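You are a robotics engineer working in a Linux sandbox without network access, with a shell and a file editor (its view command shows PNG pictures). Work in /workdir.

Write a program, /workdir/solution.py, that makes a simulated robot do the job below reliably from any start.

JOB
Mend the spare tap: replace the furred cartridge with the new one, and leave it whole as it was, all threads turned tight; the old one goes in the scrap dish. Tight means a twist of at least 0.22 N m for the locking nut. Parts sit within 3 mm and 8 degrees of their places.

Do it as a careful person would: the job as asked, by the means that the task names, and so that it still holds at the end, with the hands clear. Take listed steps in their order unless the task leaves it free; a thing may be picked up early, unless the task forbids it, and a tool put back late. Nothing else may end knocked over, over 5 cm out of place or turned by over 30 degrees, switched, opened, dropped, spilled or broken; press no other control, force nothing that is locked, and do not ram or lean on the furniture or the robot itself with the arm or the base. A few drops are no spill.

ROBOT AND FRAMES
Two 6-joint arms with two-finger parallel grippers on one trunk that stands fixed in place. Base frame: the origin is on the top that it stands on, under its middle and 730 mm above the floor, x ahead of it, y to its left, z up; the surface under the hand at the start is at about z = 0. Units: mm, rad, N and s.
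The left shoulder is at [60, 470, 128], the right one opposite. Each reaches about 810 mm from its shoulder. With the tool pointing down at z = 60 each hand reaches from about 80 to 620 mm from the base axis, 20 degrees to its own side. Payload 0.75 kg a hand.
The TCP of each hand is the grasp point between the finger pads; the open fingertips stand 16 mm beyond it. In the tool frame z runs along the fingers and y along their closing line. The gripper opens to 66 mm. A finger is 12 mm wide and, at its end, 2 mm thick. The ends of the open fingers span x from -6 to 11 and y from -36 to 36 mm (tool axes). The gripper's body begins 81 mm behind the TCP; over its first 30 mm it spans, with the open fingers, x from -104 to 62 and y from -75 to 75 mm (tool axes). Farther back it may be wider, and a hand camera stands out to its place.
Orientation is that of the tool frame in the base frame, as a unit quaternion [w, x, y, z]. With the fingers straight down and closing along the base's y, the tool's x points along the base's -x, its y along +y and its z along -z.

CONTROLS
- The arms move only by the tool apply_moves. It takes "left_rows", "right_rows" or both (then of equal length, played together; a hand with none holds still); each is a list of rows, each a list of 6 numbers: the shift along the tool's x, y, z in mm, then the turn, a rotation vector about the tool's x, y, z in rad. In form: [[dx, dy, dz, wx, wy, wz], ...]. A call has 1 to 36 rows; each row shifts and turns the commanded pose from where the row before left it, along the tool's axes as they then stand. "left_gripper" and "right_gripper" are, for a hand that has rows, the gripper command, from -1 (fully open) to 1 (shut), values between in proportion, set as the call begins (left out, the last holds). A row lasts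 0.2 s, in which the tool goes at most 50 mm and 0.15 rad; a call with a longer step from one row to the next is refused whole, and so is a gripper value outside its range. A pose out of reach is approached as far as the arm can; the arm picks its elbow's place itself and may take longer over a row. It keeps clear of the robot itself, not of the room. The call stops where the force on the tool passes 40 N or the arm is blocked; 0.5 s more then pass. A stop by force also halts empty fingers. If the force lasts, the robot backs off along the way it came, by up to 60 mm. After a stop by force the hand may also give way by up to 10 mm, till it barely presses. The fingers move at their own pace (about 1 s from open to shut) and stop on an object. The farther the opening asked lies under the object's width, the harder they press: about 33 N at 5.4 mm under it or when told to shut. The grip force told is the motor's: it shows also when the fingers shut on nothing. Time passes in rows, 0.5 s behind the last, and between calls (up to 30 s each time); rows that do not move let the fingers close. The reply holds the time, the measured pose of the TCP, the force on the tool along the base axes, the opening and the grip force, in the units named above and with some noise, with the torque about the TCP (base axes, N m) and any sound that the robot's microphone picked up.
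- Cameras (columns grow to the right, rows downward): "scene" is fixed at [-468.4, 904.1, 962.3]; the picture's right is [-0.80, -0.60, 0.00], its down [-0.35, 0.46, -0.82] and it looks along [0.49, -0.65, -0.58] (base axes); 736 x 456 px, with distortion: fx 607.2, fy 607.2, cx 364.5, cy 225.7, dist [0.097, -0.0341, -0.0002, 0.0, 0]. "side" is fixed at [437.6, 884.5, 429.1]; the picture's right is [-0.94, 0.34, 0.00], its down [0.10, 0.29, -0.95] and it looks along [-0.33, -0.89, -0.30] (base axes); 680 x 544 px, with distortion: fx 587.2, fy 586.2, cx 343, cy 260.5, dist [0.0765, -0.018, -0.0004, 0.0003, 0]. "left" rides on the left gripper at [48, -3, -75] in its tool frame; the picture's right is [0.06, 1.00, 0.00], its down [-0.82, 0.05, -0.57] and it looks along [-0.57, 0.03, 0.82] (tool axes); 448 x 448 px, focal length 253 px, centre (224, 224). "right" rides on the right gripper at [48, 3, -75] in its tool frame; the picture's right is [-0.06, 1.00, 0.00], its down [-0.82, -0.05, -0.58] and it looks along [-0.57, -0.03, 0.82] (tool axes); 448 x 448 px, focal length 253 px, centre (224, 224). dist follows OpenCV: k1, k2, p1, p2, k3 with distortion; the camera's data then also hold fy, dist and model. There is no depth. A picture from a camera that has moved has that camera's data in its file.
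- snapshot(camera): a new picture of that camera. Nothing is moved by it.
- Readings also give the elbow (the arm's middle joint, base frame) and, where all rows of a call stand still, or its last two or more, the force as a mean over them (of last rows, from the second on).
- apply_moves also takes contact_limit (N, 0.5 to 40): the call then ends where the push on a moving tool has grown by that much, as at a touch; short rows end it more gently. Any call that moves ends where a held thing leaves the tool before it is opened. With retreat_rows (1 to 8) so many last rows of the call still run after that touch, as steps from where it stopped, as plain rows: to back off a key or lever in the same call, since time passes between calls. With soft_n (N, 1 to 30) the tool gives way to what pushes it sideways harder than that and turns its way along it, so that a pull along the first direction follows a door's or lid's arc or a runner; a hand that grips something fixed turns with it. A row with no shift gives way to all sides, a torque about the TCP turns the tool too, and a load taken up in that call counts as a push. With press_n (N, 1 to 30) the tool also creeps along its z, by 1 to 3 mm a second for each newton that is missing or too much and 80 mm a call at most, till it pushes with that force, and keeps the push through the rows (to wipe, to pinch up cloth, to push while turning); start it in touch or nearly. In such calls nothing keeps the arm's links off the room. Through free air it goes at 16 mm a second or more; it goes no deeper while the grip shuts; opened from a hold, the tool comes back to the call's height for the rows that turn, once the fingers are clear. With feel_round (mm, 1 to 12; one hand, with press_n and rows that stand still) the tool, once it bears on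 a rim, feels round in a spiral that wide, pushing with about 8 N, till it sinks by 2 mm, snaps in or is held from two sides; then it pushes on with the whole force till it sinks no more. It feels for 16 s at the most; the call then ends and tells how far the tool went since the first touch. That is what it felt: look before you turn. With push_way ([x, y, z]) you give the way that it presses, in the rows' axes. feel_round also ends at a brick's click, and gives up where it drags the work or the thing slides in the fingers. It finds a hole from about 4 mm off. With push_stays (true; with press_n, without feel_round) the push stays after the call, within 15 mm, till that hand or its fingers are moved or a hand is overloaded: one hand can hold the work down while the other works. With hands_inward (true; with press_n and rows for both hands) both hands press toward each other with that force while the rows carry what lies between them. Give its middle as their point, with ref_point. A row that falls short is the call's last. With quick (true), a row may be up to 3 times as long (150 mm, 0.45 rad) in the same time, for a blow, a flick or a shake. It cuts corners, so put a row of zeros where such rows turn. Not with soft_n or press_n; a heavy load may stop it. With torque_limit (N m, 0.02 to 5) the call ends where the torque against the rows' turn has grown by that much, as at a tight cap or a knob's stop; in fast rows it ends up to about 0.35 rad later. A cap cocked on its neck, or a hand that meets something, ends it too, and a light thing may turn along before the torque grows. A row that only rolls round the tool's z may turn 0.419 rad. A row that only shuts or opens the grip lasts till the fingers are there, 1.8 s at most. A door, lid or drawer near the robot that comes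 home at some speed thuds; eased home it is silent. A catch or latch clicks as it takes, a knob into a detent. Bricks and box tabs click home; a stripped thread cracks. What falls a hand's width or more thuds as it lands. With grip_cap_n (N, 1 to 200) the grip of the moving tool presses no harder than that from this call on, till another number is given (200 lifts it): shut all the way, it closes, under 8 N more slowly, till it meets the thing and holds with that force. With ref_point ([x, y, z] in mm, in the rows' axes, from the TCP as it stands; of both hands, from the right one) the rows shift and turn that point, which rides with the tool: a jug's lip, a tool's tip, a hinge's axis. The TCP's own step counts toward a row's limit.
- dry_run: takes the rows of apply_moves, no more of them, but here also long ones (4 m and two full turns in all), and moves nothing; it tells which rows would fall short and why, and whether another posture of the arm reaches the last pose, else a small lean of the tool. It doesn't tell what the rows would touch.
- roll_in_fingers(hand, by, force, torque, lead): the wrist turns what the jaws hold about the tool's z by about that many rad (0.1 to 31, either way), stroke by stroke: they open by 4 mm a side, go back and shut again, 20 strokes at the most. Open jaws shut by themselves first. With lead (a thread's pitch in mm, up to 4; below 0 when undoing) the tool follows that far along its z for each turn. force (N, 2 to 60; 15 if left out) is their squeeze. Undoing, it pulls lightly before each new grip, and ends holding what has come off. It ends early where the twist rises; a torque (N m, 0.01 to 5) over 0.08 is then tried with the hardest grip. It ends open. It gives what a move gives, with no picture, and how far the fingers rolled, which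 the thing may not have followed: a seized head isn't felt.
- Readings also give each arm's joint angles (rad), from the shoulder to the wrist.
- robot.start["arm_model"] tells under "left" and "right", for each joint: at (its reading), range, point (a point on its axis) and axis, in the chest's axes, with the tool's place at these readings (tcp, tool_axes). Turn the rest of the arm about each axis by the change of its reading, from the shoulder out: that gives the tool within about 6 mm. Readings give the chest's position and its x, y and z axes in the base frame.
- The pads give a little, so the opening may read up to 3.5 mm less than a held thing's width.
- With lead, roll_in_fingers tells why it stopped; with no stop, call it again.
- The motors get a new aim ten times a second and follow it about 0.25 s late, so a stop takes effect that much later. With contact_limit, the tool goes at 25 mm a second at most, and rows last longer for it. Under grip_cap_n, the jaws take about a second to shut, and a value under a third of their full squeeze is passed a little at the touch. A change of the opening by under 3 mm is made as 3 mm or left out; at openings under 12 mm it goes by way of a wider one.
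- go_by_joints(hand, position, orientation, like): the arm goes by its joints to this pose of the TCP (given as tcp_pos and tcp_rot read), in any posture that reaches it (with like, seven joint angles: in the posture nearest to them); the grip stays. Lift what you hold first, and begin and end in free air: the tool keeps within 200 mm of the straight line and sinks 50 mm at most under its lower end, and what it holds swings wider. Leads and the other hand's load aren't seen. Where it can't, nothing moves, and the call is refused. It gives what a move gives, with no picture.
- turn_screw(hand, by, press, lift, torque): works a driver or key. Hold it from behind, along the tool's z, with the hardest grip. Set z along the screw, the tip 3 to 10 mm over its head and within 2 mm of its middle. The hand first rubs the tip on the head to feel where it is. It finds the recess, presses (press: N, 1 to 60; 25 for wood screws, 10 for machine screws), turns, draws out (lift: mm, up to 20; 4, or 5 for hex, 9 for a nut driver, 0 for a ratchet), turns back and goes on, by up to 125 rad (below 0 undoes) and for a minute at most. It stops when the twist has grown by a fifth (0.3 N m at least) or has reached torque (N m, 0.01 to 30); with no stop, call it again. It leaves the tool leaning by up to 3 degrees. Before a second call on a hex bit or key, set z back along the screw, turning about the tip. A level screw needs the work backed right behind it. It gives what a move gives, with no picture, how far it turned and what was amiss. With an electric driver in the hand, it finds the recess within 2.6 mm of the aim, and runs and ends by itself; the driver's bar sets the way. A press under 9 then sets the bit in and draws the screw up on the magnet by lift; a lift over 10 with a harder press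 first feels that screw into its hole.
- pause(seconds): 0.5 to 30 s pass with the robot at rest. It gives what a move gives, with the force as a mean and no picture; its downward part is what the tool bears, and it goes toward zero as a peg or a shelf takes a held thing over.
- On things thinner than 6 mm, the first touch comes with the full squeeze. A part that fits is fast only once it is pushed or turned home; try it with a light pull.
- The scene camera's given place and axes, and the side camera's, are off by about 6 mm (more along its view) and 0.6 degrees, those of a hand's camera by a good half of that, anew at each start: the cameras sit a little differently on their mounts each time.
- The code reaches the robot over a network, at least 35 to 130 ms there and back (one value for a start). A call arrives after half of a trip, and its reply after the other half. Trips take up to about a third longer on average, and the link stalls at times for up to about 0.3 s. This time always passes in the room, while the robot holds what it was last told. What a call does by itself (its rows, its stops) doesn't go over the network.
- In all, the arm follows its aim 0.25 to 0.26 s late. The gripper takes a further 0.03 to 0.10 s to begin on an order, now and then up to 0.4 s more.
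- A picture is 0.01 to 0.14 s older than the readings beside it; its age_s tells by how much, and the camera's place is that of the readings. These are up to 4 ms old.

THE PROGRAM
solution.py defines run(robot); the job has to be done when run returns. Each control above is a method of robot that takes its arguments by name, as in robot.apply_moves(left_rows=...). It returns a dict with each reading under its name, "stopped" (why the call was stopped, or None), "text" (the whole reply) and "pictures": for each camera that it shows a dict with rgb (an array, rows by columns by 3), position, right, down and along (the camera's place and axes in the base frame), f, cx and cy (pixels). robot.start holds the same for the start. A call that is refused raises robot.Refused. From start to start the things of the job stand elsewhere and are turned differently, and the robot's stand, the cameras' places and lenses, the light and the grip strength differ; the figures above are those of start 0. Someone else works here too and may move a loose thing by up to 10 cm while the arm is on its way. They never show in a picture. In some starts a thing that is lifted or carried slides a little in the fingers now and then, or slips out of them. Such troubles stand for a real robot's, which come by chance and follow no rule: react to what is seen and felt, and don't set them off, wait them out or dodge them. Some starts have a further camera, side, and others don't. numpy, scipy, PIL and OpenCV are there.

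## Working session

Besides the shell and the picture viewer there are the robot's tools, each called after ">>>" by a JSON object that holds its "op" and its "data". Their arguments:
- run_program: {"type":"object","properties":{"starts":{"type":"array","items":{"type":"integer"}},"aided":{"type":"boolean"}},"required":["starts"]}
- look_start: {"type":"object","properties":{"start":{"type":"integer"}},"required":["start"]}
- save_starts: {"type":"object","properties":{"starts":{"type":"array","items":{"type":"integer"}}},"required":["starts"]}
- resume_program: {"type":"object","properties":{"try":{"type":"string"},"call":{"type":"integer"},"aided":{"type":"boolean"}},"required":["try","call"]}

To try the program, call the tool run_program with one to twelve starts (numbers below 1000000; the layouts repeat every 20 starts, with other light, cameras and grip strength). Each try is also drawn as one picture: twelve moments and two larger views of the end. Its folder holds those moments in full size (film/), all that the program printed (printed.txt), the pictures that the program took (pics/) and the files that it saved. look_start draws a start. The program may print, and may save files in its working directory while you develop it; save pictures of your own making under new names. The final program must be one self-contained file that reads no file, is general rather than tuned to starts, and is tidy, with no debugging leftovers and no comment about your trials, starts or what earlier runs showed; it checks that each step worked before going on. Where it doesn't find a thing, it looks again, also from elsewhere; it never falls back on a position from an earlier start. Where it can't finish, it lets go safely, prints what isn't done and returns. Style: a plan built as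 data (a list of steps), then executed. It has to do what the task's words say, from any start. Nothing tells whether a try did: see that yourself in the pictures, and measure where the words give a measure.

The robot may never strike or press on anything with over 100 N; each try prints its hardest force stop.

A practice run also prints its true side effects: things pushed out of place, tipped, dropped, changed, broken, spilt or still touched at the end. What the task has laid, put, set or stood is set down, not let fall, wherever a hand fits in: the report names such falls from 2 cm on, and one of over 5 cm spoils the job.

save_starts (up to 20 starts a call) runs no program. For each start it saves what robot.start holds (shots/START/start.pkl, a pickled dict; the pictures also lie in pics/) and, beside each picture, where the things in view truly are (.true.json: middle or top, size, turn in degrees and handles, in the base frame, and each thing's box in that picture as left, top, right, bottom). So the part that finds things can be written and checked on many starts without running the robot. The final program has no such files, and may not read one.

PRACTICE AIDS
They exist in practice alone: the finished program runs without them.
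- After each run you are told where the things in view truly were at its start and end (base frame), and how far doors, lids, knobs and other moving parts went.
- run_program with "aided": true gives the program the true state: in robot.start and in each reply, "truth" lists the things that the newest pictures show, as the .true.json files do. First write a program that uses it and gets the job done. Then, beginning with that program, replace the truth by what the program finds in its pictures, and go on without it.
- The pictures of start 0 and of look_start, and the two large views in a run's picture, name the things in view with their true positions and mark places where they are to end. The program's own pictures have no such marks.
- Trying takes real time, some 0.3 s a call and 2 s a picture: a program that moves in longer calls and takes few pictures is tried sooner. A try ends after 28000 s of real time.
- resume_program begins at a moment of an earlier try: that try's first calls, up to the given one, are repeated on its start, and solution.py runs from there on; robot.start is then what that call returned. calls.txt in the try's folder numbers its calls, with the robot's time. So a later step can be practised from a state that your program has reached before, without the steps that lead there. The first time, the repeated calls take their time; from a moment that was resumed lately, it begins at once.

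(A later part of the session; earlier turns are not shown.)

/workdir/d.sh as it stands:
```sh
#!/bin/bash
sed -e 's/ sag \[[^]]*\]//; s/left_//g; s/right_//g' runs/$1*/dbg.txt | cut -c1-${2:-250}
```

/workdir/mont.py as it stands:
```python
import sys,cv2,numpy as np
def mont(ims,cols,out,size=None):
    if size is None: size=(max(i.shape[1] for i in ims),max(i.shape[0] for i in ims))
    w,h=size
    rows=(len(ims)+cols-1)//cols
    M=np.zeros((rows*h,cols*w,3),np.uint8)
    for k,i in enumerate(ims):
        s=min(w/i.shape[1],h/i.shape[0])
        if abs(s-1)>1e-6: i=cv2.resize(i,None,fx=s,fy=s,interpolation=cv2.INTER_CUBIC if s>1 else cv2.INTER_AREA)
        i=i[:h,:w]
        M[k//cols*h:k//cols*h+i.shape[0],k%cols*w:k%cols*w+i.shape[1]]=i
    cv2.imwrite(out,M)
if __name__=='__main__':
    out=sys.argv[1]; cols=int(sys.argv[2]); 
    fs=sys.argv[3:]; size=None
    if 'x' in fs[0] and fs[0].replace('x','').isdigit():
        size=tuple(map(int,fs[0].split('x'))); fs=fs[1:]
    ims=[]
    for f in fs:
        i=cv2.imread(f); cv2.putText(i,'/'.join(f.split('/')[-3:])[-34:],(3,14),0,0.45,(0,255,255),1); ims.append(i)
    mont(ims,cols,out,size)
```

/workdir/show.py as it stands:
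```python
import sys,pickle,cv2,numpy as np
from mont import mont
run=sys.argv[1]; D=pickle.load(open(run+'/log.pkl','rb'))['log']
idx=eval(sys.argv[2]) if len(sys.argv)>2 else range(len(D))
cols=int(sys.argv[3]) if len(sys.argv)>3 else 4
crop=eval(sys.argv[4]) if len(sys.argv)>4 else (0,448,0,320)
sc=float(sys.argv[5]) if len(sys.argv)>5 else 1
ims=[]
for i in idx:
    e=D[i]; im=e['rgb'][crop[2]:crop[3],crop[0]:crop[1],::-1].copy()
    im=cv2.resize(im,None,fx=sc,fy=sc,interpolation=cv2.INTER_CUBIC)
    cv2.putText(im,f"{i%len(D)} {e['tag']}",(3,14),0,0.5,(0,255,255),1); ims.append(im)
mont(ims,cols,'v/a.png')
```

```bash
cd /workdir; ./d.sh 010 170 | grep -v "^grip -1"; python3 show.py runs/010_start0 'range(-16,0)' 4 '(100,350,0,270)' 1.8
```

```text
l t 115.9 n 2 to [145.  45. 146.] e [-0.7  0.1 -0.4] [-0.   0.  -0.1] F [-0.6  6.7 -2.2] gap 65.6
grip 1 gap 44.5 32.8 p [145.   44.7 146.9] F [-0.4 -0.2  1.9]
   >> time: 121.9 | tcp_pos: [149.7, 42.4, 148.1] | ft_force: [-1.5, 4.5, -2.6] | moment: [-0.35, -0.24, -0.06] | finger_gap: 44.4 | grip_force: 33.1
   >> time: 123.2 | tcp_pos: [149.7, 43.1, 150.1] | ft_force: [-1.0, 12.0, -20.5] | mean force: [-1.58, 13.13, -21.71] | moment: [-0.33, -0.26, -0.01] | finger_gap: 44.4 
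[144.9  45.4 149.8] 84.98315584036013 rise 1.0053040039196617 1.966058154098846
     locking nut [145.0, 45.0, 138.0] yaw -131.0 tilt 0 [124.0, 152.0]
grip 1 gap 44.4 32.6 p [144.7  45.1 147.1] F [-0.3 -1.6  1.7]
   >> time: 138.4 | tcp_pos: [149.5, 42.4, 148.4] | ft_force: [-2.1, 13.3, -11.3] | moment: [-0.43, -0.33, -0.1] | finger_gap: 44.4 | grip_force: 32.4
   >> time: 139.6 | tcp_pos: [149.7, 43.1, 150.2] | ft_force: [-0.8, 10.4, -18.2] | mean force: [-1.81, 12.37, -20.64] | moment: [-0.35, -0.14, -0.06] | finger_gap: 44.4 
[144.9  45.4 149.8] 84.8875692673622 rise 0.9259527282500244 1.8189667223327888
     locking nut [145.0, 45.0, 139.0] yaw -170.0 tilt 0 [126.0, 153.0]
grip 1 gap 43.9 32.8 p [145.1  44.1 148.3] F [ 1.7 -3.6  2.5]
   >> time: 154.8 | tcp_pos: [149.2, 41.7, 149.9] | ft_force: [-0.5, 6.4, -9.0] | moment: [-0.15, 0.13, -0.03] | finger_gap: 43.8 | grip_force: 32.5
   >> time: 156.0 | tcp_pos: [149.7, 42.4, 152.9] | ft_force: [-0.9, 4.5, -17.5] | mean force: [-1.62, 10.68, -21.15] | moment: [0.15, -0.22, -0.08] | finger_gap: 43.8 | 
[144.9  44.8 152.5] 84.62905332674275 rise 1.1816385164048029 3.023667022846098
     locking nut [145.0, 45.0, 141.0] yaw 152.0 tilt 0 [127.0, 155.0]
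grip 1 gap 43.9 33.0 p [144.7  45.1 151.2] F [ 0.1 -0.4  1.2]
   >> time: 171.0 | tcp_pos: [149.6, 42.4, 152.6] | ft_force: [-0.1, 5.7, -5.3] | moment: [-0.25, 0.0, -0.02] | finger_gap: 43.9 | grip_force: 32.6
   >> time: 172.2 | tcp_pos: [149.6, 41.8, 158.9] | ft_force: [-0.5, -0.1, -5.6] | mean force: [-0.8, 2.31, -6.95] | moment: [0.05, -0.11, -0.01] | finger_gap: 43.9 | gri
[144.8  44.1 158.5] 84.9755022170195 rise 0.9531378340962533 6.291065310016052
     locking nut [145.0, 44.0, 148.0] yaw 111.0 tilt 1 [134.0, 162.0]
free?
l t 174.2 n 1 to [145.  45. 165.] e [ 0.4 -0.1  2.9] [-0.5 -0.1  0.2] F [-0.7  4.3 -6.2] gap 43.9
     locking nut [145.0, 45.0, 152.0] yaw 111.0 tilt 1 [138.0, 166.0]
     furred cartridge [144.0, 45.0, 142.0] yaw -90.0 tilt 0 [111.0, 173.0]
l t 177.3 n 1 to [145.  45. 205.] e [-0.1  1.3  1.6] [-0.2 -0.1 -0.1] F [-0.1  4.4 -6.7] gap 43.9
     locking nut [145.0, 44.0, 193.0] yaw 111.0 tilt 1 [179.0, 207.0]
     furred cartridge [144.0, 45.0, 142.0] yaw -90.0 tilt 0 [111.0, 173.0]
l t 181.4 n 1 to [145.  45. 205.] e [ 0.8 -1.2 -0.6] [-0.1 -0.   0. ] F [-2.2  5.2 -7.2] gap 43.9
l t 186.2 n 2 to [265. 155. 205.] e [ 0.8 -0.5 -0.4] [ 0.  -0.1  0.2] F [ 3.9 -7.3  2.1] gap 43.9
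l t 189.2 n 1 to [265. 155.  55.] e [ 0.8 -0.1 -1.3] [-0.1 -0.2  0. ] F [ 0.4 -2.1 -0.2] gap 43.9
l t 191.4 n 1 to [265. 155.  38.] e [ 0.  -0.1 -0.8] [ 0.1 -0.1 -0.1] F [ 0.7 -2.6  2. ] gap 43.9
l t 194.8 n 1 to [265. 155. 100.] e [-0.5 -0.1  0.7] [0.1 0.1 0.2] F [ 3.6 -4.8 -0.5] gap 65.9
     locking nut [266.0, 155.0, 29.0] yaw 26.0 tilt 0 [15.0, 43.0]
l t 197.6 n 1 to [265. 155. 200.] e [-0.1  0.4 -0.7] [ 0.3  0.2 -0. ] F [ 1.1 -1.5  0.8] gap 65.9
l t 202.0 n 2 to [145.  45. 190.] e [ 0.4 -0.   0.2] [ 0.2  0.  -0. ] F [ 0.6 -5.1  1.6] gap 65.9
     new cartridge [201.0, -84.0, 46.0] yaw -8.0 tilt 0 [15.0, 77.0]
     locking nut [266.0, 155.0, 29.0] yaw 26.0 tilt 0 [15.0, 43.0]
     dome cover [165.0, 275.0, 36.0] yaw -90.0 tilt 0 [15.0, 57.0]
     tap lever [267.0, 279.0, 27.0] yaw -90.0 tilt 0 [15.0, 39.0]
     furred cartridge [144.0, 45.0, 142.0] yaw -90.0 tilt 0 [111.0, 173.0]
     tap body [145.0, 71.0, 73.0] yaw -90.0 tilt 0 [15.0, 131.0]
l t 204.4 n 1 to [105.  45. 150.] e [-0.3  0.2 -1. ] [-0.  -0.1  0.1] F [ 0.4  3.4 -2.5] gap 65.9
l t 211.4 n 4 to [145.  45. 152.] e [ 0.5  0.5 -0.1] [ 0.1 -0.   0.1] F [ 0.6 -4.6  1.6] gap 65.9
CHECKPOINT cart 56
grip 1 gap 28.6 33.3 p [145.1  44.9 152.2] F [ 0.9 -4.9  1.9]
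   >> time: 213.2 | tcp_pos: [149.9, 42.5, 152.6] | ft_force: [0.9, -4.9, 1.9] | mean force: [0.41, -0.99, 0.81] | moment: [0.24, 0.15, -0.03] | finger_gap: 28.6 | grip_f
l t 214.8 n 1 to [145.  45. 156.] e [ 0.1  0.7 -0.2] [0.  0.1 0.1] F [ 0.6 -7.6  4.9] gap 28.6
   >> time: 214.8 | tcp_pos: [149.7, 41.9, 156.6] | ft_force: [0.6, -7.6, 4.9] | moment: [0.41, -0.02, 0.02] | finger_gap: 28.6 | grip_force: 32.8
     furred cartridge [144.0, 44.0, 146.0] yaw -90.0 tilt 0 [115.0, 177.0]
l t 216.8 n 1 to [145.  45. 165.] e [-0.1  0.5  2.9] [-0.1 -0.1 -0.1] F [-0.1  0.4 -2.3] gap 28.6
   >> time: 216.8 | tcp_pos: [149.9, 42.1, 162.4] | ft_force: [-0.1, 0.4, -2.3] | moment: [-0.09, -0.14, -0.01] | finger_gap: 28.6 | grip_force: 33.1
     furred cartridge [144.0, 44.0, 152.0] yaw -90.0 tilt 0 [121.0, 183.0]
l t 220.7 n 1 to [145.  45. 200.] e [0.6 0.4 0.6] [-0.  -0.1  0.1] F [ 0.2 -4.4 -0.9] gap 28.6
   >> time: 220.7 | tcp_pos: [149.3, 42.4, 199.8] | ft_force: [0.2, -4.4, -0.9] | moment: [-0.05, -0.12, 0.02] | finger_gap: 28.6 | grip_force: 32.9
     furred cartridge [143.0, 44.0, 189.0] yaw -90.0 tilt 0 [158.0, 220.0]
l t 223.4 n 1 to [255.  65. 200.] e [ 0.9  0.  -0.8] [ 0.  -0.1  0.1] F [-2.2  3.3 -3.2] gap 28.6
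l t 226.3 n 1 to [255.  65.  65.] e [ 0.8 -0.2  0.5] [-0.2 -0.1 -0.3] F [ 0.5 -3.2  0.3] gap 28.6
l t 227.9 n 1 to [255.  65.  56.] e [ 0.3 -0.1  0. ] [ 0.   0.  -0.2] F [-0.1 -1.9 -1.1] gap 28.6
l t 231.8 n 1 to [255.  65. 110.] e [ 0.2 -1.   1. ] [-0.2 -0.1  0. ] F [ 1.2 -4.8  0.5] gap 65.6
     furred cartridge [254.0, 65.0, 46.0] yaw -90.0 tilt 0 [15.0, 77.0]
l t 234.6 n 1 to [255.  65. 200.] e [-1.2  1.   1.1] [ 0.1  0.1 -0.1] F [-1.2  2.9 -2.7] gap 65.6
l t 237.2 n 1 to [145.  45. 170.] e [-0.9 -0.5 -1.6] [ 0.2 -0.1 -0.2] F [ 0.  -2.7  0. ] gap 65.6
l t 239.4 n 1 to [165.  45. 150.] e [ 0.5 -0.2 -1.4] [ 0.1 -0.  -0.1] F [ 1.9 -8.7  3.8] gap 65.6
l t 245.5 n 1 to [145.  45. 152.] e [ 0.4  0.8 -0.5] [0.  0.1 0. ] F [ 1.5 -6.1  1.4] gap 65.6
```

View /workdir/v/a.png

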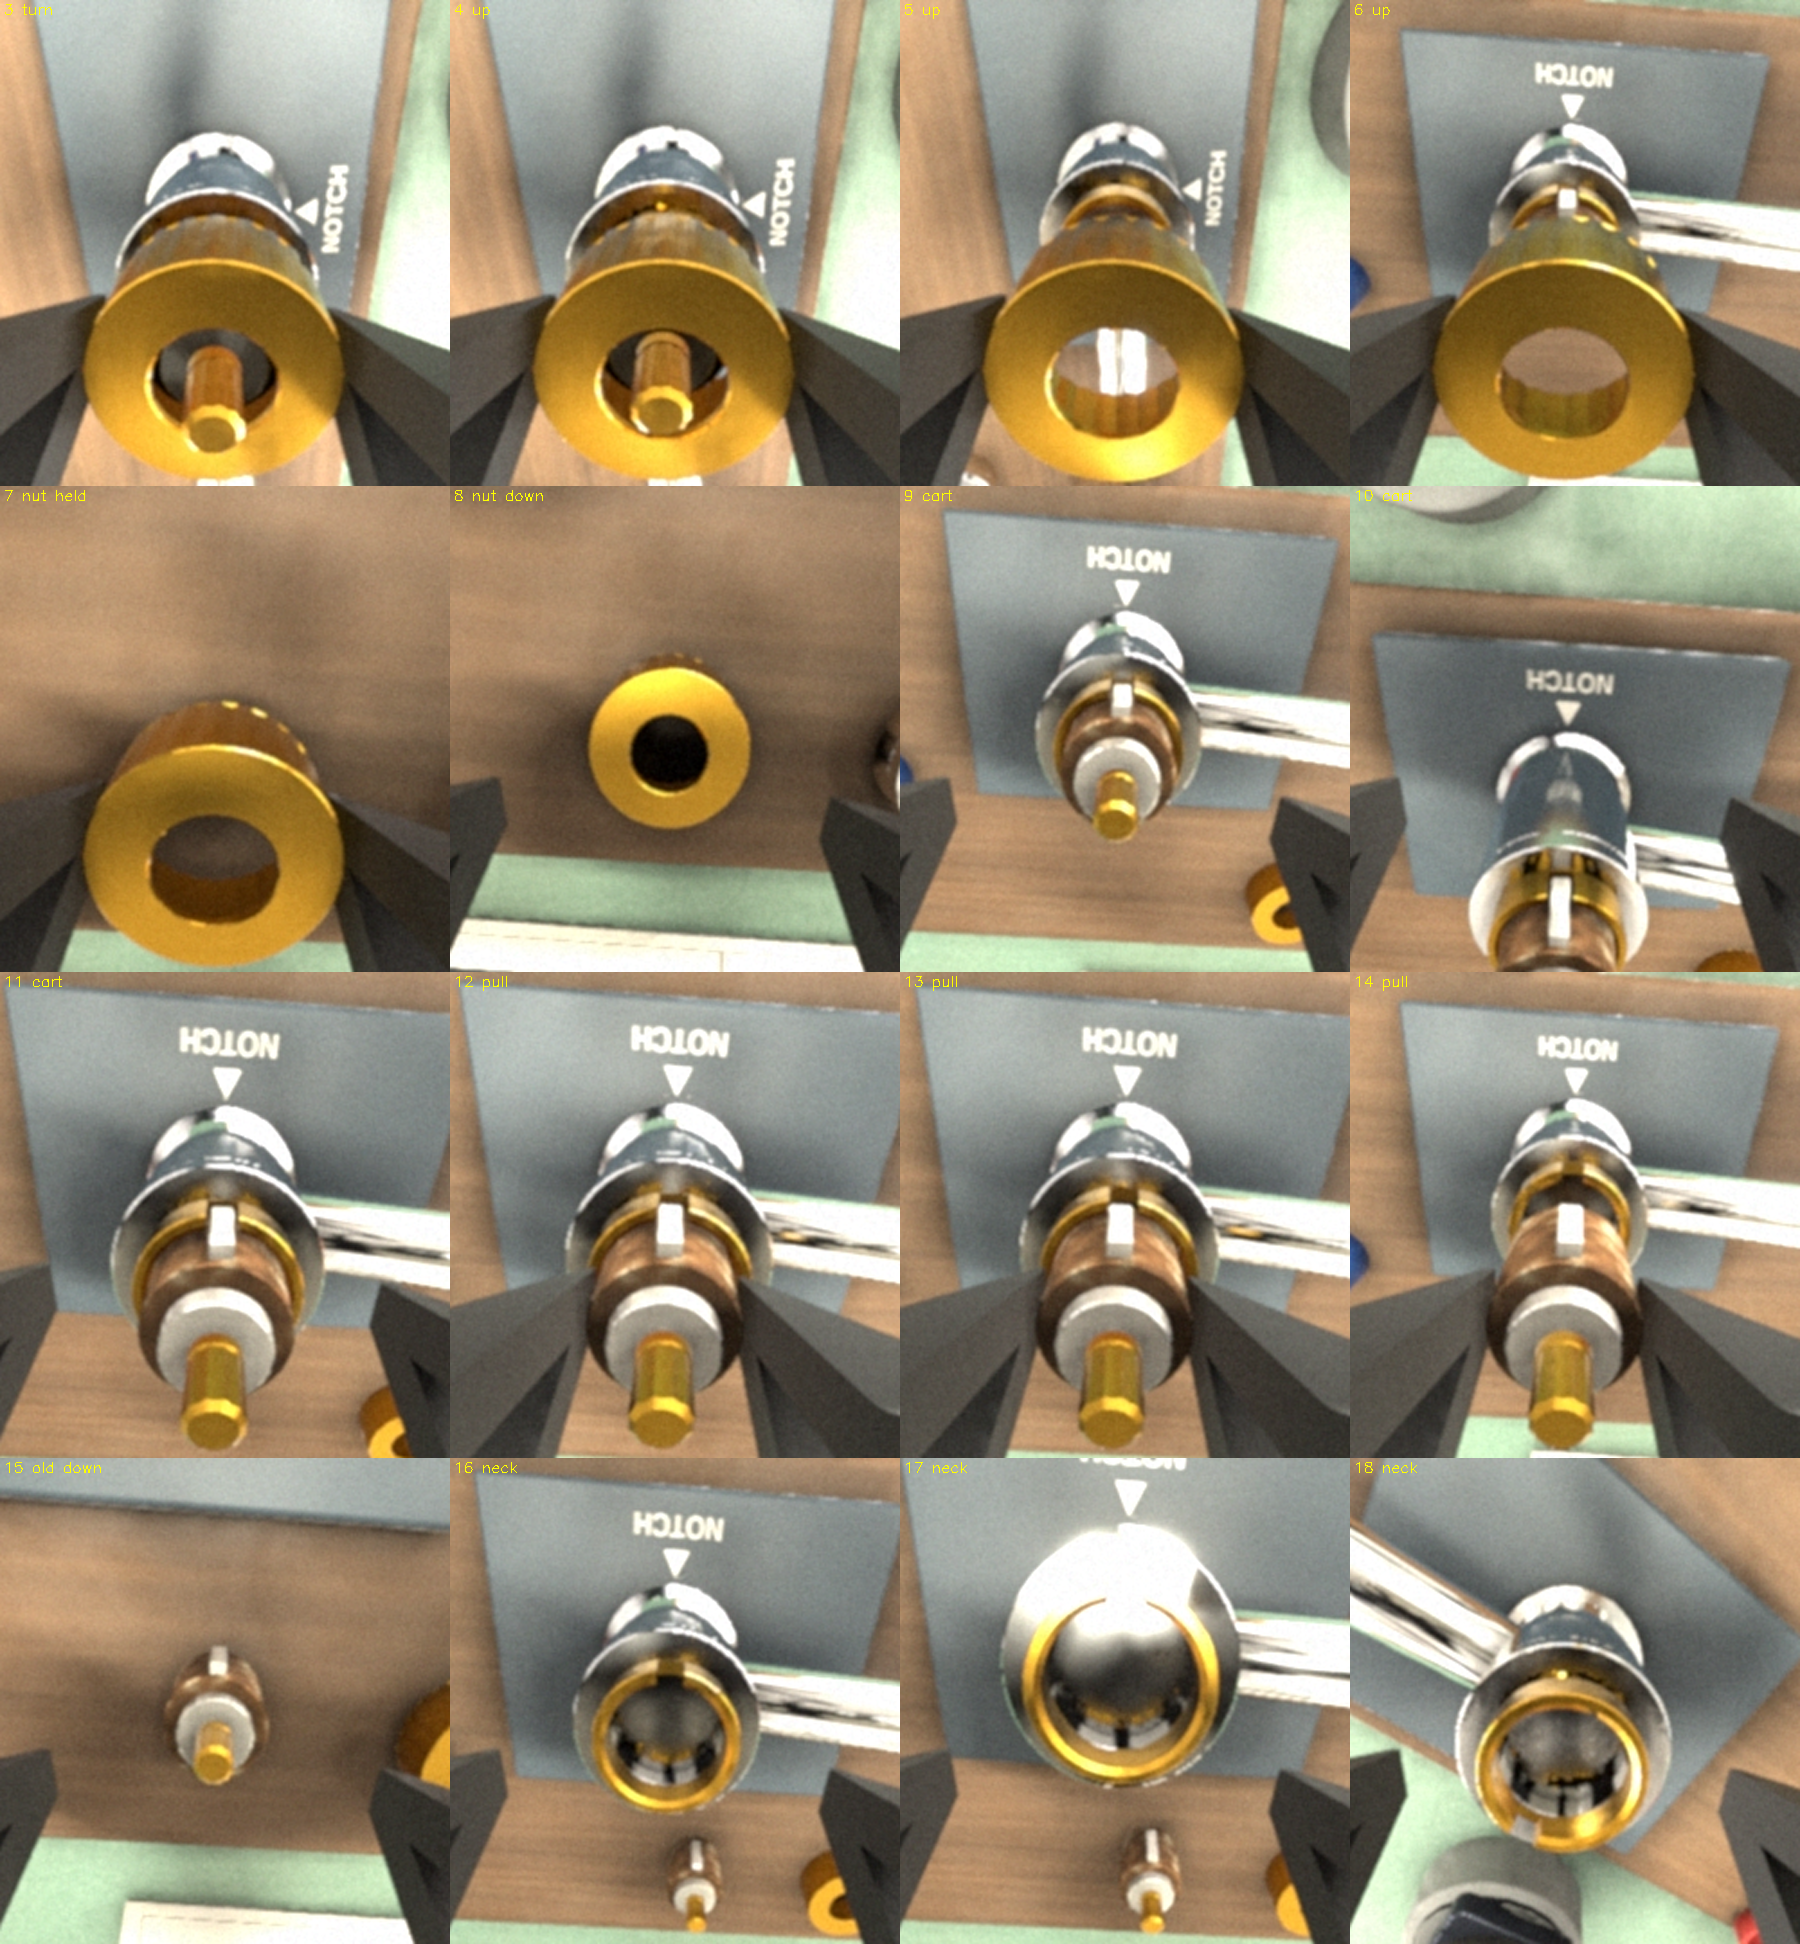

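```bash
cd /workdir; ls; wc -l core.py solution.py; cat core.py
```

```text
__pycache__
an1.py
an2.py
an3.py
an4.py
an5.py
cal.pkl
core.py
d.sh
lib0.py
lib1.py
mont.py
pics
resume.pkl
runs
shots
show.py
solution.py
start0
v
vis0.py
  271 core.py
   41 solution.py
  312 total
import numpy as np, cv2, pickle
from scipy.spatial.transform import Rotation
from scipy.ndimage import gaussian_filter1d
np.set_printoptions(precision=1,suppress=True,linewidth=220)
UP=np.array([0.,0,1]); DOWN=np.diag([-1.,1,-1]); JOINTS=[0,1,3,4,5,6]
_f=[None]; LOG=[]
def dbg(*a):
    if _f[0] is None: _f[0]=open('dbg.txt','w')
    print(*a,file=_f[0],flush=True)
def expm(v): return cv2.Rodrigues(np.asarray(v,float))[0]
def logm(R): return Rotation.from_matrix(R).as_rotvec()
def rot_z(a): return expm([0,0,a])
def down(yaw): return rot_z(yaw)@DOWN
def ortho(M):
    u,_,v=np.linalg.svd(M); return u@v
norm=np.linalg.norm
rad=np.radians; deg=np.degrees
class Trouble(Exception): pass
class Chain:
    def __init__(s,m,chest):
        s.at=np.array(m['at'])[JOINTS]; s.pt=np.array(m['point'])[JOINTS]+chest; s.ax=np.array(m['axis'])[JOINTS]
        s.ax/=norm(s.ax,axis=1)[:,None]
        s.range=np.array(m['range'])[JOINTS]
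        s.p0=np.array(m['tcp'])+chest; s.R0=ortho(np.array(m['tool_axes']).T)
    def fk(s,q,jac=False):
        R=np.eye(3);t=np.zeros(3);A=[];P=[]
        for j in range(6):
            a=R@s.ax[j];p=R@s.pt[j]+t;A.append(a);P.append(p)
            M=expm(a*(q[j]-s.at[j])); R=M@R; t=M@(t-p)+p
        p=R@s.p0+t; Rt=R@s.R0
        if not jac: return p,Rt
        A=np.array(A)
        return p,Rt,np.vstack([np.cross(A,p-np.array(P)).T,A.T])
    def ik(s,p,R,q):
        q=np.array(q,float)
        for i in range(60):
            pp,RR,J=s.fk(q,True)
            e=np.r_[p-pp,logm(R@RR.T)*200]; J[3:]*=200
            if norm(e)<2e-3: break
            d=np.linalg.solve(J.T@J+np.eye(6),J.T@e); q+=d*min(1,0.3/np.abs(d).max())
            q[2]=max(q[2],0.02)
        return q,norm(e)
class Cam:
    def __init__(s,p,R,f,c): s.p,s.R,s.f,s.c=p,R,f,np.array(c,float)
    def project(s,P):
        d=(np.asarray(P,float)-s.p)@s.R
        return d[...,:2]/np.maximum(d[...,2:],1)*s.f+s.c
    def ray(s,uv):
        uv=np.asarray(uv,float); return np.concatenate([(uv-s.c)/s.f,np.ones(uv.shape[:-1]+(1,))],-1)@s.R.T
    def on_level(s,uv,z):
        d=s.ray(uv); return s.p+d*((z-s.p[2])/d[...,2:])
class Shot: pass
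MOUNTS={'left':[48.0,-2.8,-74.7,-.48996,-.46196,1.45941],'right':[48.0,2.8,-74.7,-.4688,-.49822,1.57424]}
class Arm:
    SAG=np.array([0,-18,-7,0,1,0])*1e-3
    BAND=np.array([3.5,16,7.5,1,3.5,2])*1e-3
    def __init__(s,robot,h):
        s.robot=robot; s.name=h; st=robot.start
        s.chain=Chain(st['arm_model'][h],np.array([0,0,np.round(st['chest position'][2])]))
        s.cal=np.zeros(15); s.offsets=[]; s.offset=np.zeros(6)
        s.read(robot.start)
        s.mount=np.array(MOUNTS[h][:3]),expm(MOUNTS[h][3:])
        s.fr=np.c_[s.SAG,s.BAND]; s.cov=np.array([np.diag([(0.5*b+1e-3)**2,(0.25*b+.5e-3)**2]) for b in s.BAND])
        s.aim=s.chain.fk(s.q+s.SAG*0)
    def read(s,o):
        h=s.name; s.o=o
        w,x,y,z=o[h+'_tcp_rot']
        q=np.array(o[h+'_joint angles'])[JOINTS]; p,R,J=s.chain.fk(q,True)
        wt=np.repeat([1/.15,1/.8e-3],3); J=J*wt[:,None]
        e=np.r_[o[h+'_tcp_pos']-p,logm(Rotation.from_quat([x,y,z,w]).as_matrix()@R.T)]*wt
        s.q=q+np.linalg.solve(J.T@J+np.eye(6)/.7e-3**2,J.T@e)+s.offset
        s.force=np.array(o[h+'_ft_force']); s.gap=o[h+'_finger_gap']
    def pose_at(s,q,cal=None):
        cal=s.cal if cal is None else cal
        p,R=s.chain.fk(q+cal[:6]); return p+cal[12:15],R
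    @property
    def p(s): return s.pose_at(s.q)[0]
    @property
    def R(s): return s.pose_at(s.q)[1]
    @property
    def yaw(s):
        R=s.R; return np.arctan2(-R[0,1],R[1,1])
    def solve(s,p,R,near=None):
        q,e=s.chain.ik(np.array(p,float)-s.cal[12:15],R,(s.q if near is None else near)+s.cal[:6]); q=q-s.cal[:6]
        ok=e<0.1 and (q>s.chain.range[:,0]+0.03).all() and (q<s.chain.range[:,1]-0.03).all()
        return q,ok
    def cam_at(s,shot,cal=None):
        cal=s.cal if cal is None else cal
        p,R=s.pose_at(shot.q,cal)
        return Cam(p+R@(s.mount[0]+cal[6:9]),R@expm(cal[9:12])@s.mount[1],shot.f,shot.c)
    def jump(s,p,R):
        q,ok=s.solve(p,R)
        s.aim=s.chain.fk(q+s.fr[:,0]); x,y,z,w=Rotation.from_matrix(s.aim[1]).as_quat()
        s.read(s.robot.go_by_joints(hand=s.name,position=list(s.aim[0]),orientation=[w,x,y,z],like=list(np.insert(q,2,0))))
    def resync(s):
        s.aim=s.chain.fk(s.q-s.offset)
    def play(s,qs,grip=None,**k):
        rows=[];p,R=s.aim
        for q in qs:
            pp,RR=s.chain.fk(q)
            rows.append([float(v) for v in np.r_[R.T@(pp-p),logm(R.T@RR)]]); p,R=pp,RR
        if grip is not None: k[s.name+'_gripper']=grip
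        o=s.robot.apply_moves(**{s.name+'_rows':rows},**k)
        s.aim=p,R; s.read(o)
        if o['stopped']:
            dbg('STOP',o['stopped']); s.resync()
            if not any(w in k for w in('contact_limit','torque_limit')): raise Trouble(o['stopped'])
        return o
    def rows(s,rows,grip=None,**k):
        if grip is not None: k[s.name+'_gripper']=grip
        o=s.robot.apply_moves(**{s.name+'_rows':[[float(v) for v in r] for r in rows]},**k); s.read(o)
        p,R=s.aim
        for r in rows: p=p+R@np.array(r[:3]); R=R@expm(r[3:])
        s.aim=p,R
        return o
    def step(s,p,R,speed=25,**k):
        p=np.array(p,float); p0,R0=s.pose_at(s.q); rv=logm(R@R0.T)
        n=int(max(1,np.ceil(norm(p-p0)/speed),np.ceil(norm(rv)/0.11)))
        fr=list(np.arange(1,n+1)/n)
        if norm(p-p0)/n>8: fr=fr[:-1]+[1-0.4/n,1-0.12/n,1]
        qs=[s.q]
        for f in fr:
            q,ok=s.solve(p0+f*(p-p0),expm(rv*f)@R0,qs[-1]); qs.append(q)
            if not ok: raise Trouble('out of reach %s %s'%(p,q))
        dead=np.array([.6,.6,.8,2,1.5,2])*1e-3
        at=qs[0].copy(); sg=np.zeros(6); aims=[]
        for q in qs[1:]:
            m=np.abs(q-at)>dead; sg[m]=np.sign(q-at)[m]; at[m]=q[m]
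            aims.append(q+s.fr[:,0]+sg*s.fr[:,1])
        o=s.play(aims+[aims[-1]]*2+[qs[-1]+s.fr[:,0]],**k)
        far=np.abs(qs[-1]-qs[0])[1:3].sum()
        for j in range(6):
            s.cov[j]+=np.diag([(1.3*far*s.BAND[j])**2+(.3e-3)**2,(.1e-3)**2])
            if sg[j] and not o['stopped'] and s.learn:
                H=np.array([1,sg[j]]); K=s.cov[j]@H/(H@s.cov[j]@H+(1.2e-3)**2)
                s.fr[j]+=K*(aims[-1][j]-s.q[j]-H@s.fr[j]); s.cov[j]-=np.outer(K,H@s.cov[j])
        return o
    learn=True
    def go(s,p,R,tol=0.7,tries=5,speed=25,**k):
        for i in range(tries):
            o=s.step(p,R,speed,**k)
            e=np.array(p)-s.p; a=deg(logm(R@s.R.T))
            if norm(e)<tol and norm(a)<0.5*tol or o['stopped']: break
        dbg(s.name[0],'t',o['time'],'n',i+1,'to',np.array(p),'e',e,a,'sag',s.fr[:,0]*1e3,'F',s.force,'gap',s.gap)
        return o
    def grip(s,v,**k):
        o=s.rows([[0]*6]*2,grip=v,**k); dbg('grip',v,'gap',s.gap,o[s.name+'_grip_force'],'p',s.p,'F',s.force); return o
    def look(s,tag=''):
        o=s.robot.snapshot(camera=s.name); pic=o['pictures'][s.name]
        sh=Shot(); sh.rgb=pic['rgb']; sh.f=pic['f']; sh.c=(pic['cx']-.5,pic['cy']-.5); sh.arm=s
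        R=ortho(np.c_[pic['right'],pic['down'],pic['along']])@s.mount[1].T
        sh.q=s.chain.ik(pic['position']-R@s.mount[0],R,s.q)[0]; sh.gap=s.gap; sh.truth=o.get('truth')
        s.offsets.append(sh.q-s.q+s.offset); new=np.median(s.offsets,0); s.q=s.q+new-s.offset; s.fr[:,0]-=new-s.offset; s.offset=new
        LOG.append(dict(tag=tag,hand=s.name,rgb=sh.rgb,q=sh.q,f=sh.f,c=sh.c,gap=s.gap,truth=sh.truth,cal=s.cal.copy(),cam=vars(s.cam_at(sh)),pose=s.pose_at(sh.q)))
        return sh
def sample(img,uv):
    return cv2.remap(img,uv[...,0].astype(np.float32),uv[...,1].astype(np.float32),cv2.INTER_LINEAR,borderMode=cv2.BORDER_REPLICATE)
SLATE=np.array([-60.2,60.0,-75,85,15,28.]); BOARD=np.array([-125,125,-310,310,0,13.5])
DOTS=np.array([[-3.55,6,185],[3.55,6,185]])
def placed(place,P): return np.asarray(P,float)@rot_z(place[2]).T+[place[0],place[1],0]
def outline(boxes,eye):
    A=[];B=[];N=[]
    for (x0,x1,y0,y1,z0,z1),place in boxes:
        a=placed(place,[(x0,y0,0),(x1,y0,0),(x1,y1,0),(x0,y1,0)]); b=np.roll(a,-1,0)
        n=np.array([(0,-1,0),(1,0,0),(0,1,0),(-1,0,0)])@rot_z(place[2]).T
        z=np.where(np.sum((eye-a)*n,1)>0,z0,z1)[:,None]*UP
        A.append(a+z);B.append(b+z);N.append(n)
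    return np.vstack(A),np.vstack(B),np.vstack(N)
def find_edges(rgb,cam,boxes,rng):
    im=rgb.astype(np.float32); obs=[]
    s=np.arange(-rng-5,rng+5.01,0.5)
    for li,(a,b,n) in enumerate(zip(*outline(boxes,cam.p))):
        slate=li<4
        L=norm(b-a); t=np.arange(5,L-4,3 if slate else 6)/L
        P=a+t[:,None]*(b-a); P=P[(P-cam.p)@cam.R[:,2]>30]
        uv=cam.project(P); ok=(uv>3).all(1)&(uv<len(rgb)-4).all(1); P,uv=P[ok],uv[ok]
        if not len(P): continue
        tg=cam.project(P+(b-a)/L)-uv; tg/=norm(tg,axis=1)[:,None]
        nn=np.c_[tg[:,1],-tg[:,0]]; nn*=np.sign(np.sum((cam.project(P+n)-uv)*nn,1))[:,None]*(1 if slate else -1)
        pr=np.mean([sample(im,uv[:,None]+s[None,:,None]*nn[:,None]+k*tg[:,None]) for k in(-1.5,-.5,.5,1.5)],0)
        gr=gaussian_filter1d(pr[...,0]-pr[...,1],2.0,axis=1,order=1)
        sm=gaussian_filter1d(pr,2,axis=1)+3
        rg=np.log(sm[...,0]/sm[...,1]); gb=np.log(sm[...,1]/sm[...,2])
        wood=(rg>0.13)&(rg<0.6)&(gb>0.08)
        other=(rg<0.03)&(rg>-0.35)&((gb<0.1)&(sm[...,1]<190) if slate else sm[...,1]>70)
        val=np.roll(wood,-7,1)&np.roll(other,7,1); val[:,:10]=False; val[:,-10:]=False
        sc=np.where(val,gr,0); i=np.clip(sc.argmax(1),1,len(s)-2); r=np.arange(len(i))
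        ok=(sc[r,i]>1.0)&(gr[r,i]>=gr[r,i-1])&(gr[r,i]>=gr[r,i+1]); r,i=r[ok],i[ok]
        d=s[i]+0.25*(gr[r,i-1]-gr[r,i+1])/(gr[r,i-1]-2*gr[r,i]+gr[r,i+1]-1e-9)
        obs+=[(li,*p) for p in uv[r]+d[:,None]*nn[r]]
    return np.array(obs).reshape(-1,3)
def edge_misses(cam,boxes,obs):
    A,B,_=outline(boxes,cam.p)
    n=np.cross(A-cam.p,B-cam.p)@cam.R; n/=norm(n[:,:2],axis=1)[:,None]; n=n[obs[:,0].astype(int)]
    return np.sum(n[:,:2]*(obs[:,1:]-cam.c),1)+n[:,2]*cam.f
def find_dots(rgb,near,reach=35):
    im=cv2.GaussianBlur(rgb.astype(np.float32),(0,0),0.7); out=[]
    R,G,B=im[...,0],im[...,1],im[...,2]
    for w,th in((R-np.maximum(G,B),60),(B-np.maximum(R,G),35)):
        n,lab,st,ce=cv2.connectedComponentsWithStats((w>th).astype(np.uint8))
        c=[k for k in range(1,n) if 10<st[k,4]<450 and st[k,4]>0.55*st[k,2]*st[k,3] and norm(ce[k]-near)<reach]
        if not c: return None
        k=min(c,key=lambda k:norm(ce[k]-near))
        m=cv2.dilate((lab==k).astype(np.uint8),np.ones((5,5)))>0; ww=np.clip(w-0.3*w[m].max(),0,None)*m
        yy,xx=np.nonzero(m); out.append([np.average(xx,weights=ww[m]),np.average(yy,weights=ww[m])])
    return np.array(out)
def robust_fit(misses,x,mean,sigma,scale,rounds=6):
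    x=x.copy()
    for _ in range(rounds):
        r,w0=misses(x); J=np.array([(misses(x+1e-3*sigma*e)[0]-r)/1e-3 for e in np.eye(len(x))]).T
        d=np.zeros(len(x))
        for _ in range(6):
            w=w0/(1+((r+J@d)/scale)**2)/scale**2
            d=-np.linalg.solve(J.T@(J*w[:,None])+np.eye(len(x)),J.T@(w*r)+(x-mean)/sigma)
        x+=d*sigma
        if np.abs(J@d).max(initial=0)<0.05: break
    return x
CAL_SIGMA=np.array([.015,.01,.01,.05,.03,.03]+[3.]*3+[.006]*3+[4.,4,2])
class Survey:
    def __init__(s,arms,tap,board):
        s.arms=arms; s.tap=np.array(tap,float); s.board=np.array(board,float); s.shots=[]
        s.first=np.r_[s.tap,s.board]
    def boxes(s,tap=None,board=None): return [(SLATE,s.tap if tap is None else tap),(BOARD,s.board if board is None else board)]
    def add(s,sh,ranges=(8,3),dots=False):
        s.shots.append(sh); sh.dots=None
        for rng in ranges:
            cam=sh.arm.cam_at(sh)
            sh.edges=find_edges(sh.rgb,cam,s.boxes(),rng)
            if dots: sh.dots=find_dots(sh.rgb,cam.project(placed(s.tap,DOTS.mean(0))))
            s.fit(sh.arm,max(0.3,rng/10))
        cam=sh.arm.cam_at(sh); r=edge_misses(cam,s.boxes(),sh.edges)
        dbg('survey',len(r),'med %.2f'%np.median(abs(r)),None if sh.dots is None else (cam.project(placed(s.tap,DOTS))-sh.dots).ravel(),'dq',deg(sh.arm.cal[:6]),'cam',sh.arm.cal[6:9],deg(sh.arm.cal[9:12]),'sh',sh.arm.cal[12:],'tap',s.tap*[1,1,57.3],s.board*[1,1,57.3])
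    def fit(s,arm,scale):
        shots=[sh for sh in s.shots if sh.arm is arm]
        def misses(x):
            r=[];w=[]
            for sh in shots:
                cam=arm.cam_at(sh,x[:15]); r.append(edge_misses(cam,s.boxes(s.tap,x[15:18]),sh.edges)); w.append(np.full(len(sh.edges),0.1))
                if sh.dots is not None: r.append((cam.project(placed(s.tap,DOTS))-sh.dots).ravel()); w.append(np.full(4,1.))
            return np.concatenate(r),np.concatenate(w)
        x=robust_fit(misses,np.r_[arm.cal,s.board],np.r_[np.zeros(15),s.first[3:]],np.r_[CAL_SIGMA,.3,.3,.001],scale)
        arm.cal=x[:15]; s.board=x[15:]
def truth(o,name):
    T=o.truth if isinstance(o,Shot) else o['truth']
    for t in T if isinstance(T,list) else T['things']:
        if t['name']==name and 'centre' in t: return t
def tell(o,*names):
    T=o.truth if isinstance(o,Shot) else o['truth']
    for t in T if isinstance(T,list) else T['things']:
        if t['name'] not in('tap board','spare tap leaflet','scrap dish'): dbg('    ',t['name'],t['centre'],'yaw',t['yaw'],'tilt',t['tilt'],t['foot_top_z']) if not names or any(n in t['name'] for n in names) else 0
def save(name,robot,**k):
    arms=[v for v in k.values() if isinstance(v,Arm)]
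    for a in arms: a.robot=None
    pickle.dump(k,open(name+'.ck','wb')); dbg('CHECKPOINT',name,robot._n-1)
    for a in arms: a.robot=robot
def load(path,robot):
    k=pickle.load(open('/workdir/runs/'+path+'.ck','rb'))
    for a in k.values():
        if isinstance(a,Arm): a.robot=robot
    return k
def dump(robot): pickle.dump(dict(start=robot.start,log=LOG),open('log.pkl','wb'))
def brief(o,h):
    dbg('   >>',' | '.join(l for l in o['text'].split('\n') if not l.startswith(('chest','right_' if h=='left' else 'left_',h+'_elbow',h+'_tcp_rot',h+'_joint',h+' joints'))))
def lean(a,p,R,way,near=None):
    q,ok=a.solve(p,R,near); q2,_=a.solve(p+way,R,q); d=(q2-q)/max(norm(way),1e-9)
    return q+a.fr[:,0]+np.clip(d/0.5e-3,-1,1)*a.fr[:,1]
def roll(a,p,y0,y1,way=np.zeros(3),rise=0,per=0.3,**k):
    n=int(np.ceil(abs(y1-y0)/per)); qs=[]; q=a.q
    for f in np.arange(0,n+1)/n:
        P=p+UP*rise*f; R=down(y0+f*(y1-y0)); q=a.solve(P,R,q)[0]; qs.append(lean(a,P,R,way,q))
    return a.play(qs,**k)
```

```bash
cd /workdir; cat solution.py; ls runs; cat d.sh; cat show.py
```

```text
import sys; sys.path.insert(0,'/workdir')
from core import *
def run(robot):
  try:
    K=load('007_start0/nut',robot); L,R,S,c=K['L'],K['R'],K['S'],K['c']; L.cal[12]+=1.5; L.cal[13]+=0.3
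    a,b=rad(-235),rad(85)
    z=146
    L.go(c+[0,0,z],down(a),tries=2); L.learn=False
    for i in range(7):
        o=L.grip(1); z0=L.p[2]
        o=roll(L,c+[0,0,z0],a,b,0*UP,1.4); brief(o,'left'); z1=L.p[2]
        o=L.play([lean(L,c+[0,0,z1+6],down(b),UP)]*3); brief(o,'left')
        dbg(L.p,deg(L.yaw),'rise',z1-z0,L.p[2]-z1); tell(L.look('turn'),'nut')
        if L.p[2]-z1>3.5:
            dbg('free?'); break
        z+=1.35; L.play([lean(L,c+[0,0,z],down(b),0*UP)]*2); L.grip(-1); roll(L,c+[0,0,z],b,a); L.step(c+[0,0,z],down(a))
    L.learn=True
    L.go(c+[0,0,z+15],down(b),speed=3,tries=1); tell(L.look('up'),'nut','furred')
    L.go(c+[0,0,205],down(b),speed=5,tries=1); tell(L.look('up'),'nut','furred')
    L.go(c+[0,0,205],down(0),tol=2); L.look('up')
    P=c+[120,110,0]
    L.go(P+[0,0,205],DOWN,tol=3); L.go(P+[0,0,55],DOWN,tol=3); L.look('nut held'); L.go(P+[0,0,38],DOWN,speed=5,tries=1)
    o=L.grip(-1)
    L.go(P+[0,0,100],DOWN,tol=3); tell(L.look('nut down'),'nut')
    L.go(P+[0,0,200],DOWN,tol=3)
    L.go(c+[0,0,190],down(0),tol=2); tell(L.look('cart'))
    L.go(c+[-40,0,150],down(0),tol=2); L.look('cart'); robot.snapshot(camera='side')
    L.go(c+[0,0,152],down(0),speed=10); L.look('cart')
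    save('cart',robot,L=L,R=R,S=S,c=c)
    o=L.grip(1); brief(o,'left')
    for z in (156,165,200):
        o=L.go(c+[0,0,z],down(0),speed=3,tries=1); brief(o,'left');  tell(L.look('pull'),'furred')
    P=c+[110,20,0]
    L.go(P+[0,0,200],DOWN,tol=3); L.go(P+[0,0,65],DOWN,tol=3); L.go(P+[0,0,56],DOWN,speed=5,tries=1)
    o=L.grip(-1)
    L.go(P+[0,0,110],DOWN,tol=3); tell(L.look('old down'),'furred')
    L.go(P+[0,0,200],DOWN,tol=3)
    L.go(c+[0,0,170],down(0),tol=2); L.look('neck')
    L.go(c+[20,0,150],down(0),tol=2); L.look('neck')
    L.go(c+[0,0,152],down(rad(-150)),tol=2); L.look('neck')
  finally: dump(robot)
002_start0
003_start0
004_start0
004_start1
005_start0
005_start1
006_start0
007_start0
008_start0
009_start0
010_start0
#!/bin/bash
sed -e 's/ sag \[[^]]*\]//; s/left_//g; s/right_//g' runs/$1*/dbg.txt | cut -c1-${2:-250}
import sys,pickle,cv2,numpy as np
from mont import mont
run=sys.argv[1]; D=pickle.load(open(run+'/log.pkl','rb'))['log']
idx=eval(sys.argv[2]) if len(sys.argv)>2 else range(len(D))
cols=int(sys.argv[3]) if len(sys.argv)>3 else 4
crop=eval(sys.argv[4]) if len(sys.argv)>4 else (0,448,0,320)
sc=float(sys.argv[5]) if len(sys.argv)>5 else 1
ims=[]
for i in idx:
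    e=D[i]; im=e['rgb'][crop[2]:crop[3],crop[0]:crop[1],::-1].copy()
    im=cv2.resize(im,None,fx=sc,fy=sc,interpolation=cv2.INTER_CUBIC)
    cv2.putText(im,f"{i%len(D)} {e['tag']}",(3,14),0,0.5,(0,255,255),1); ims.append(im)
mont(ims,cols,'v/a.png')
```

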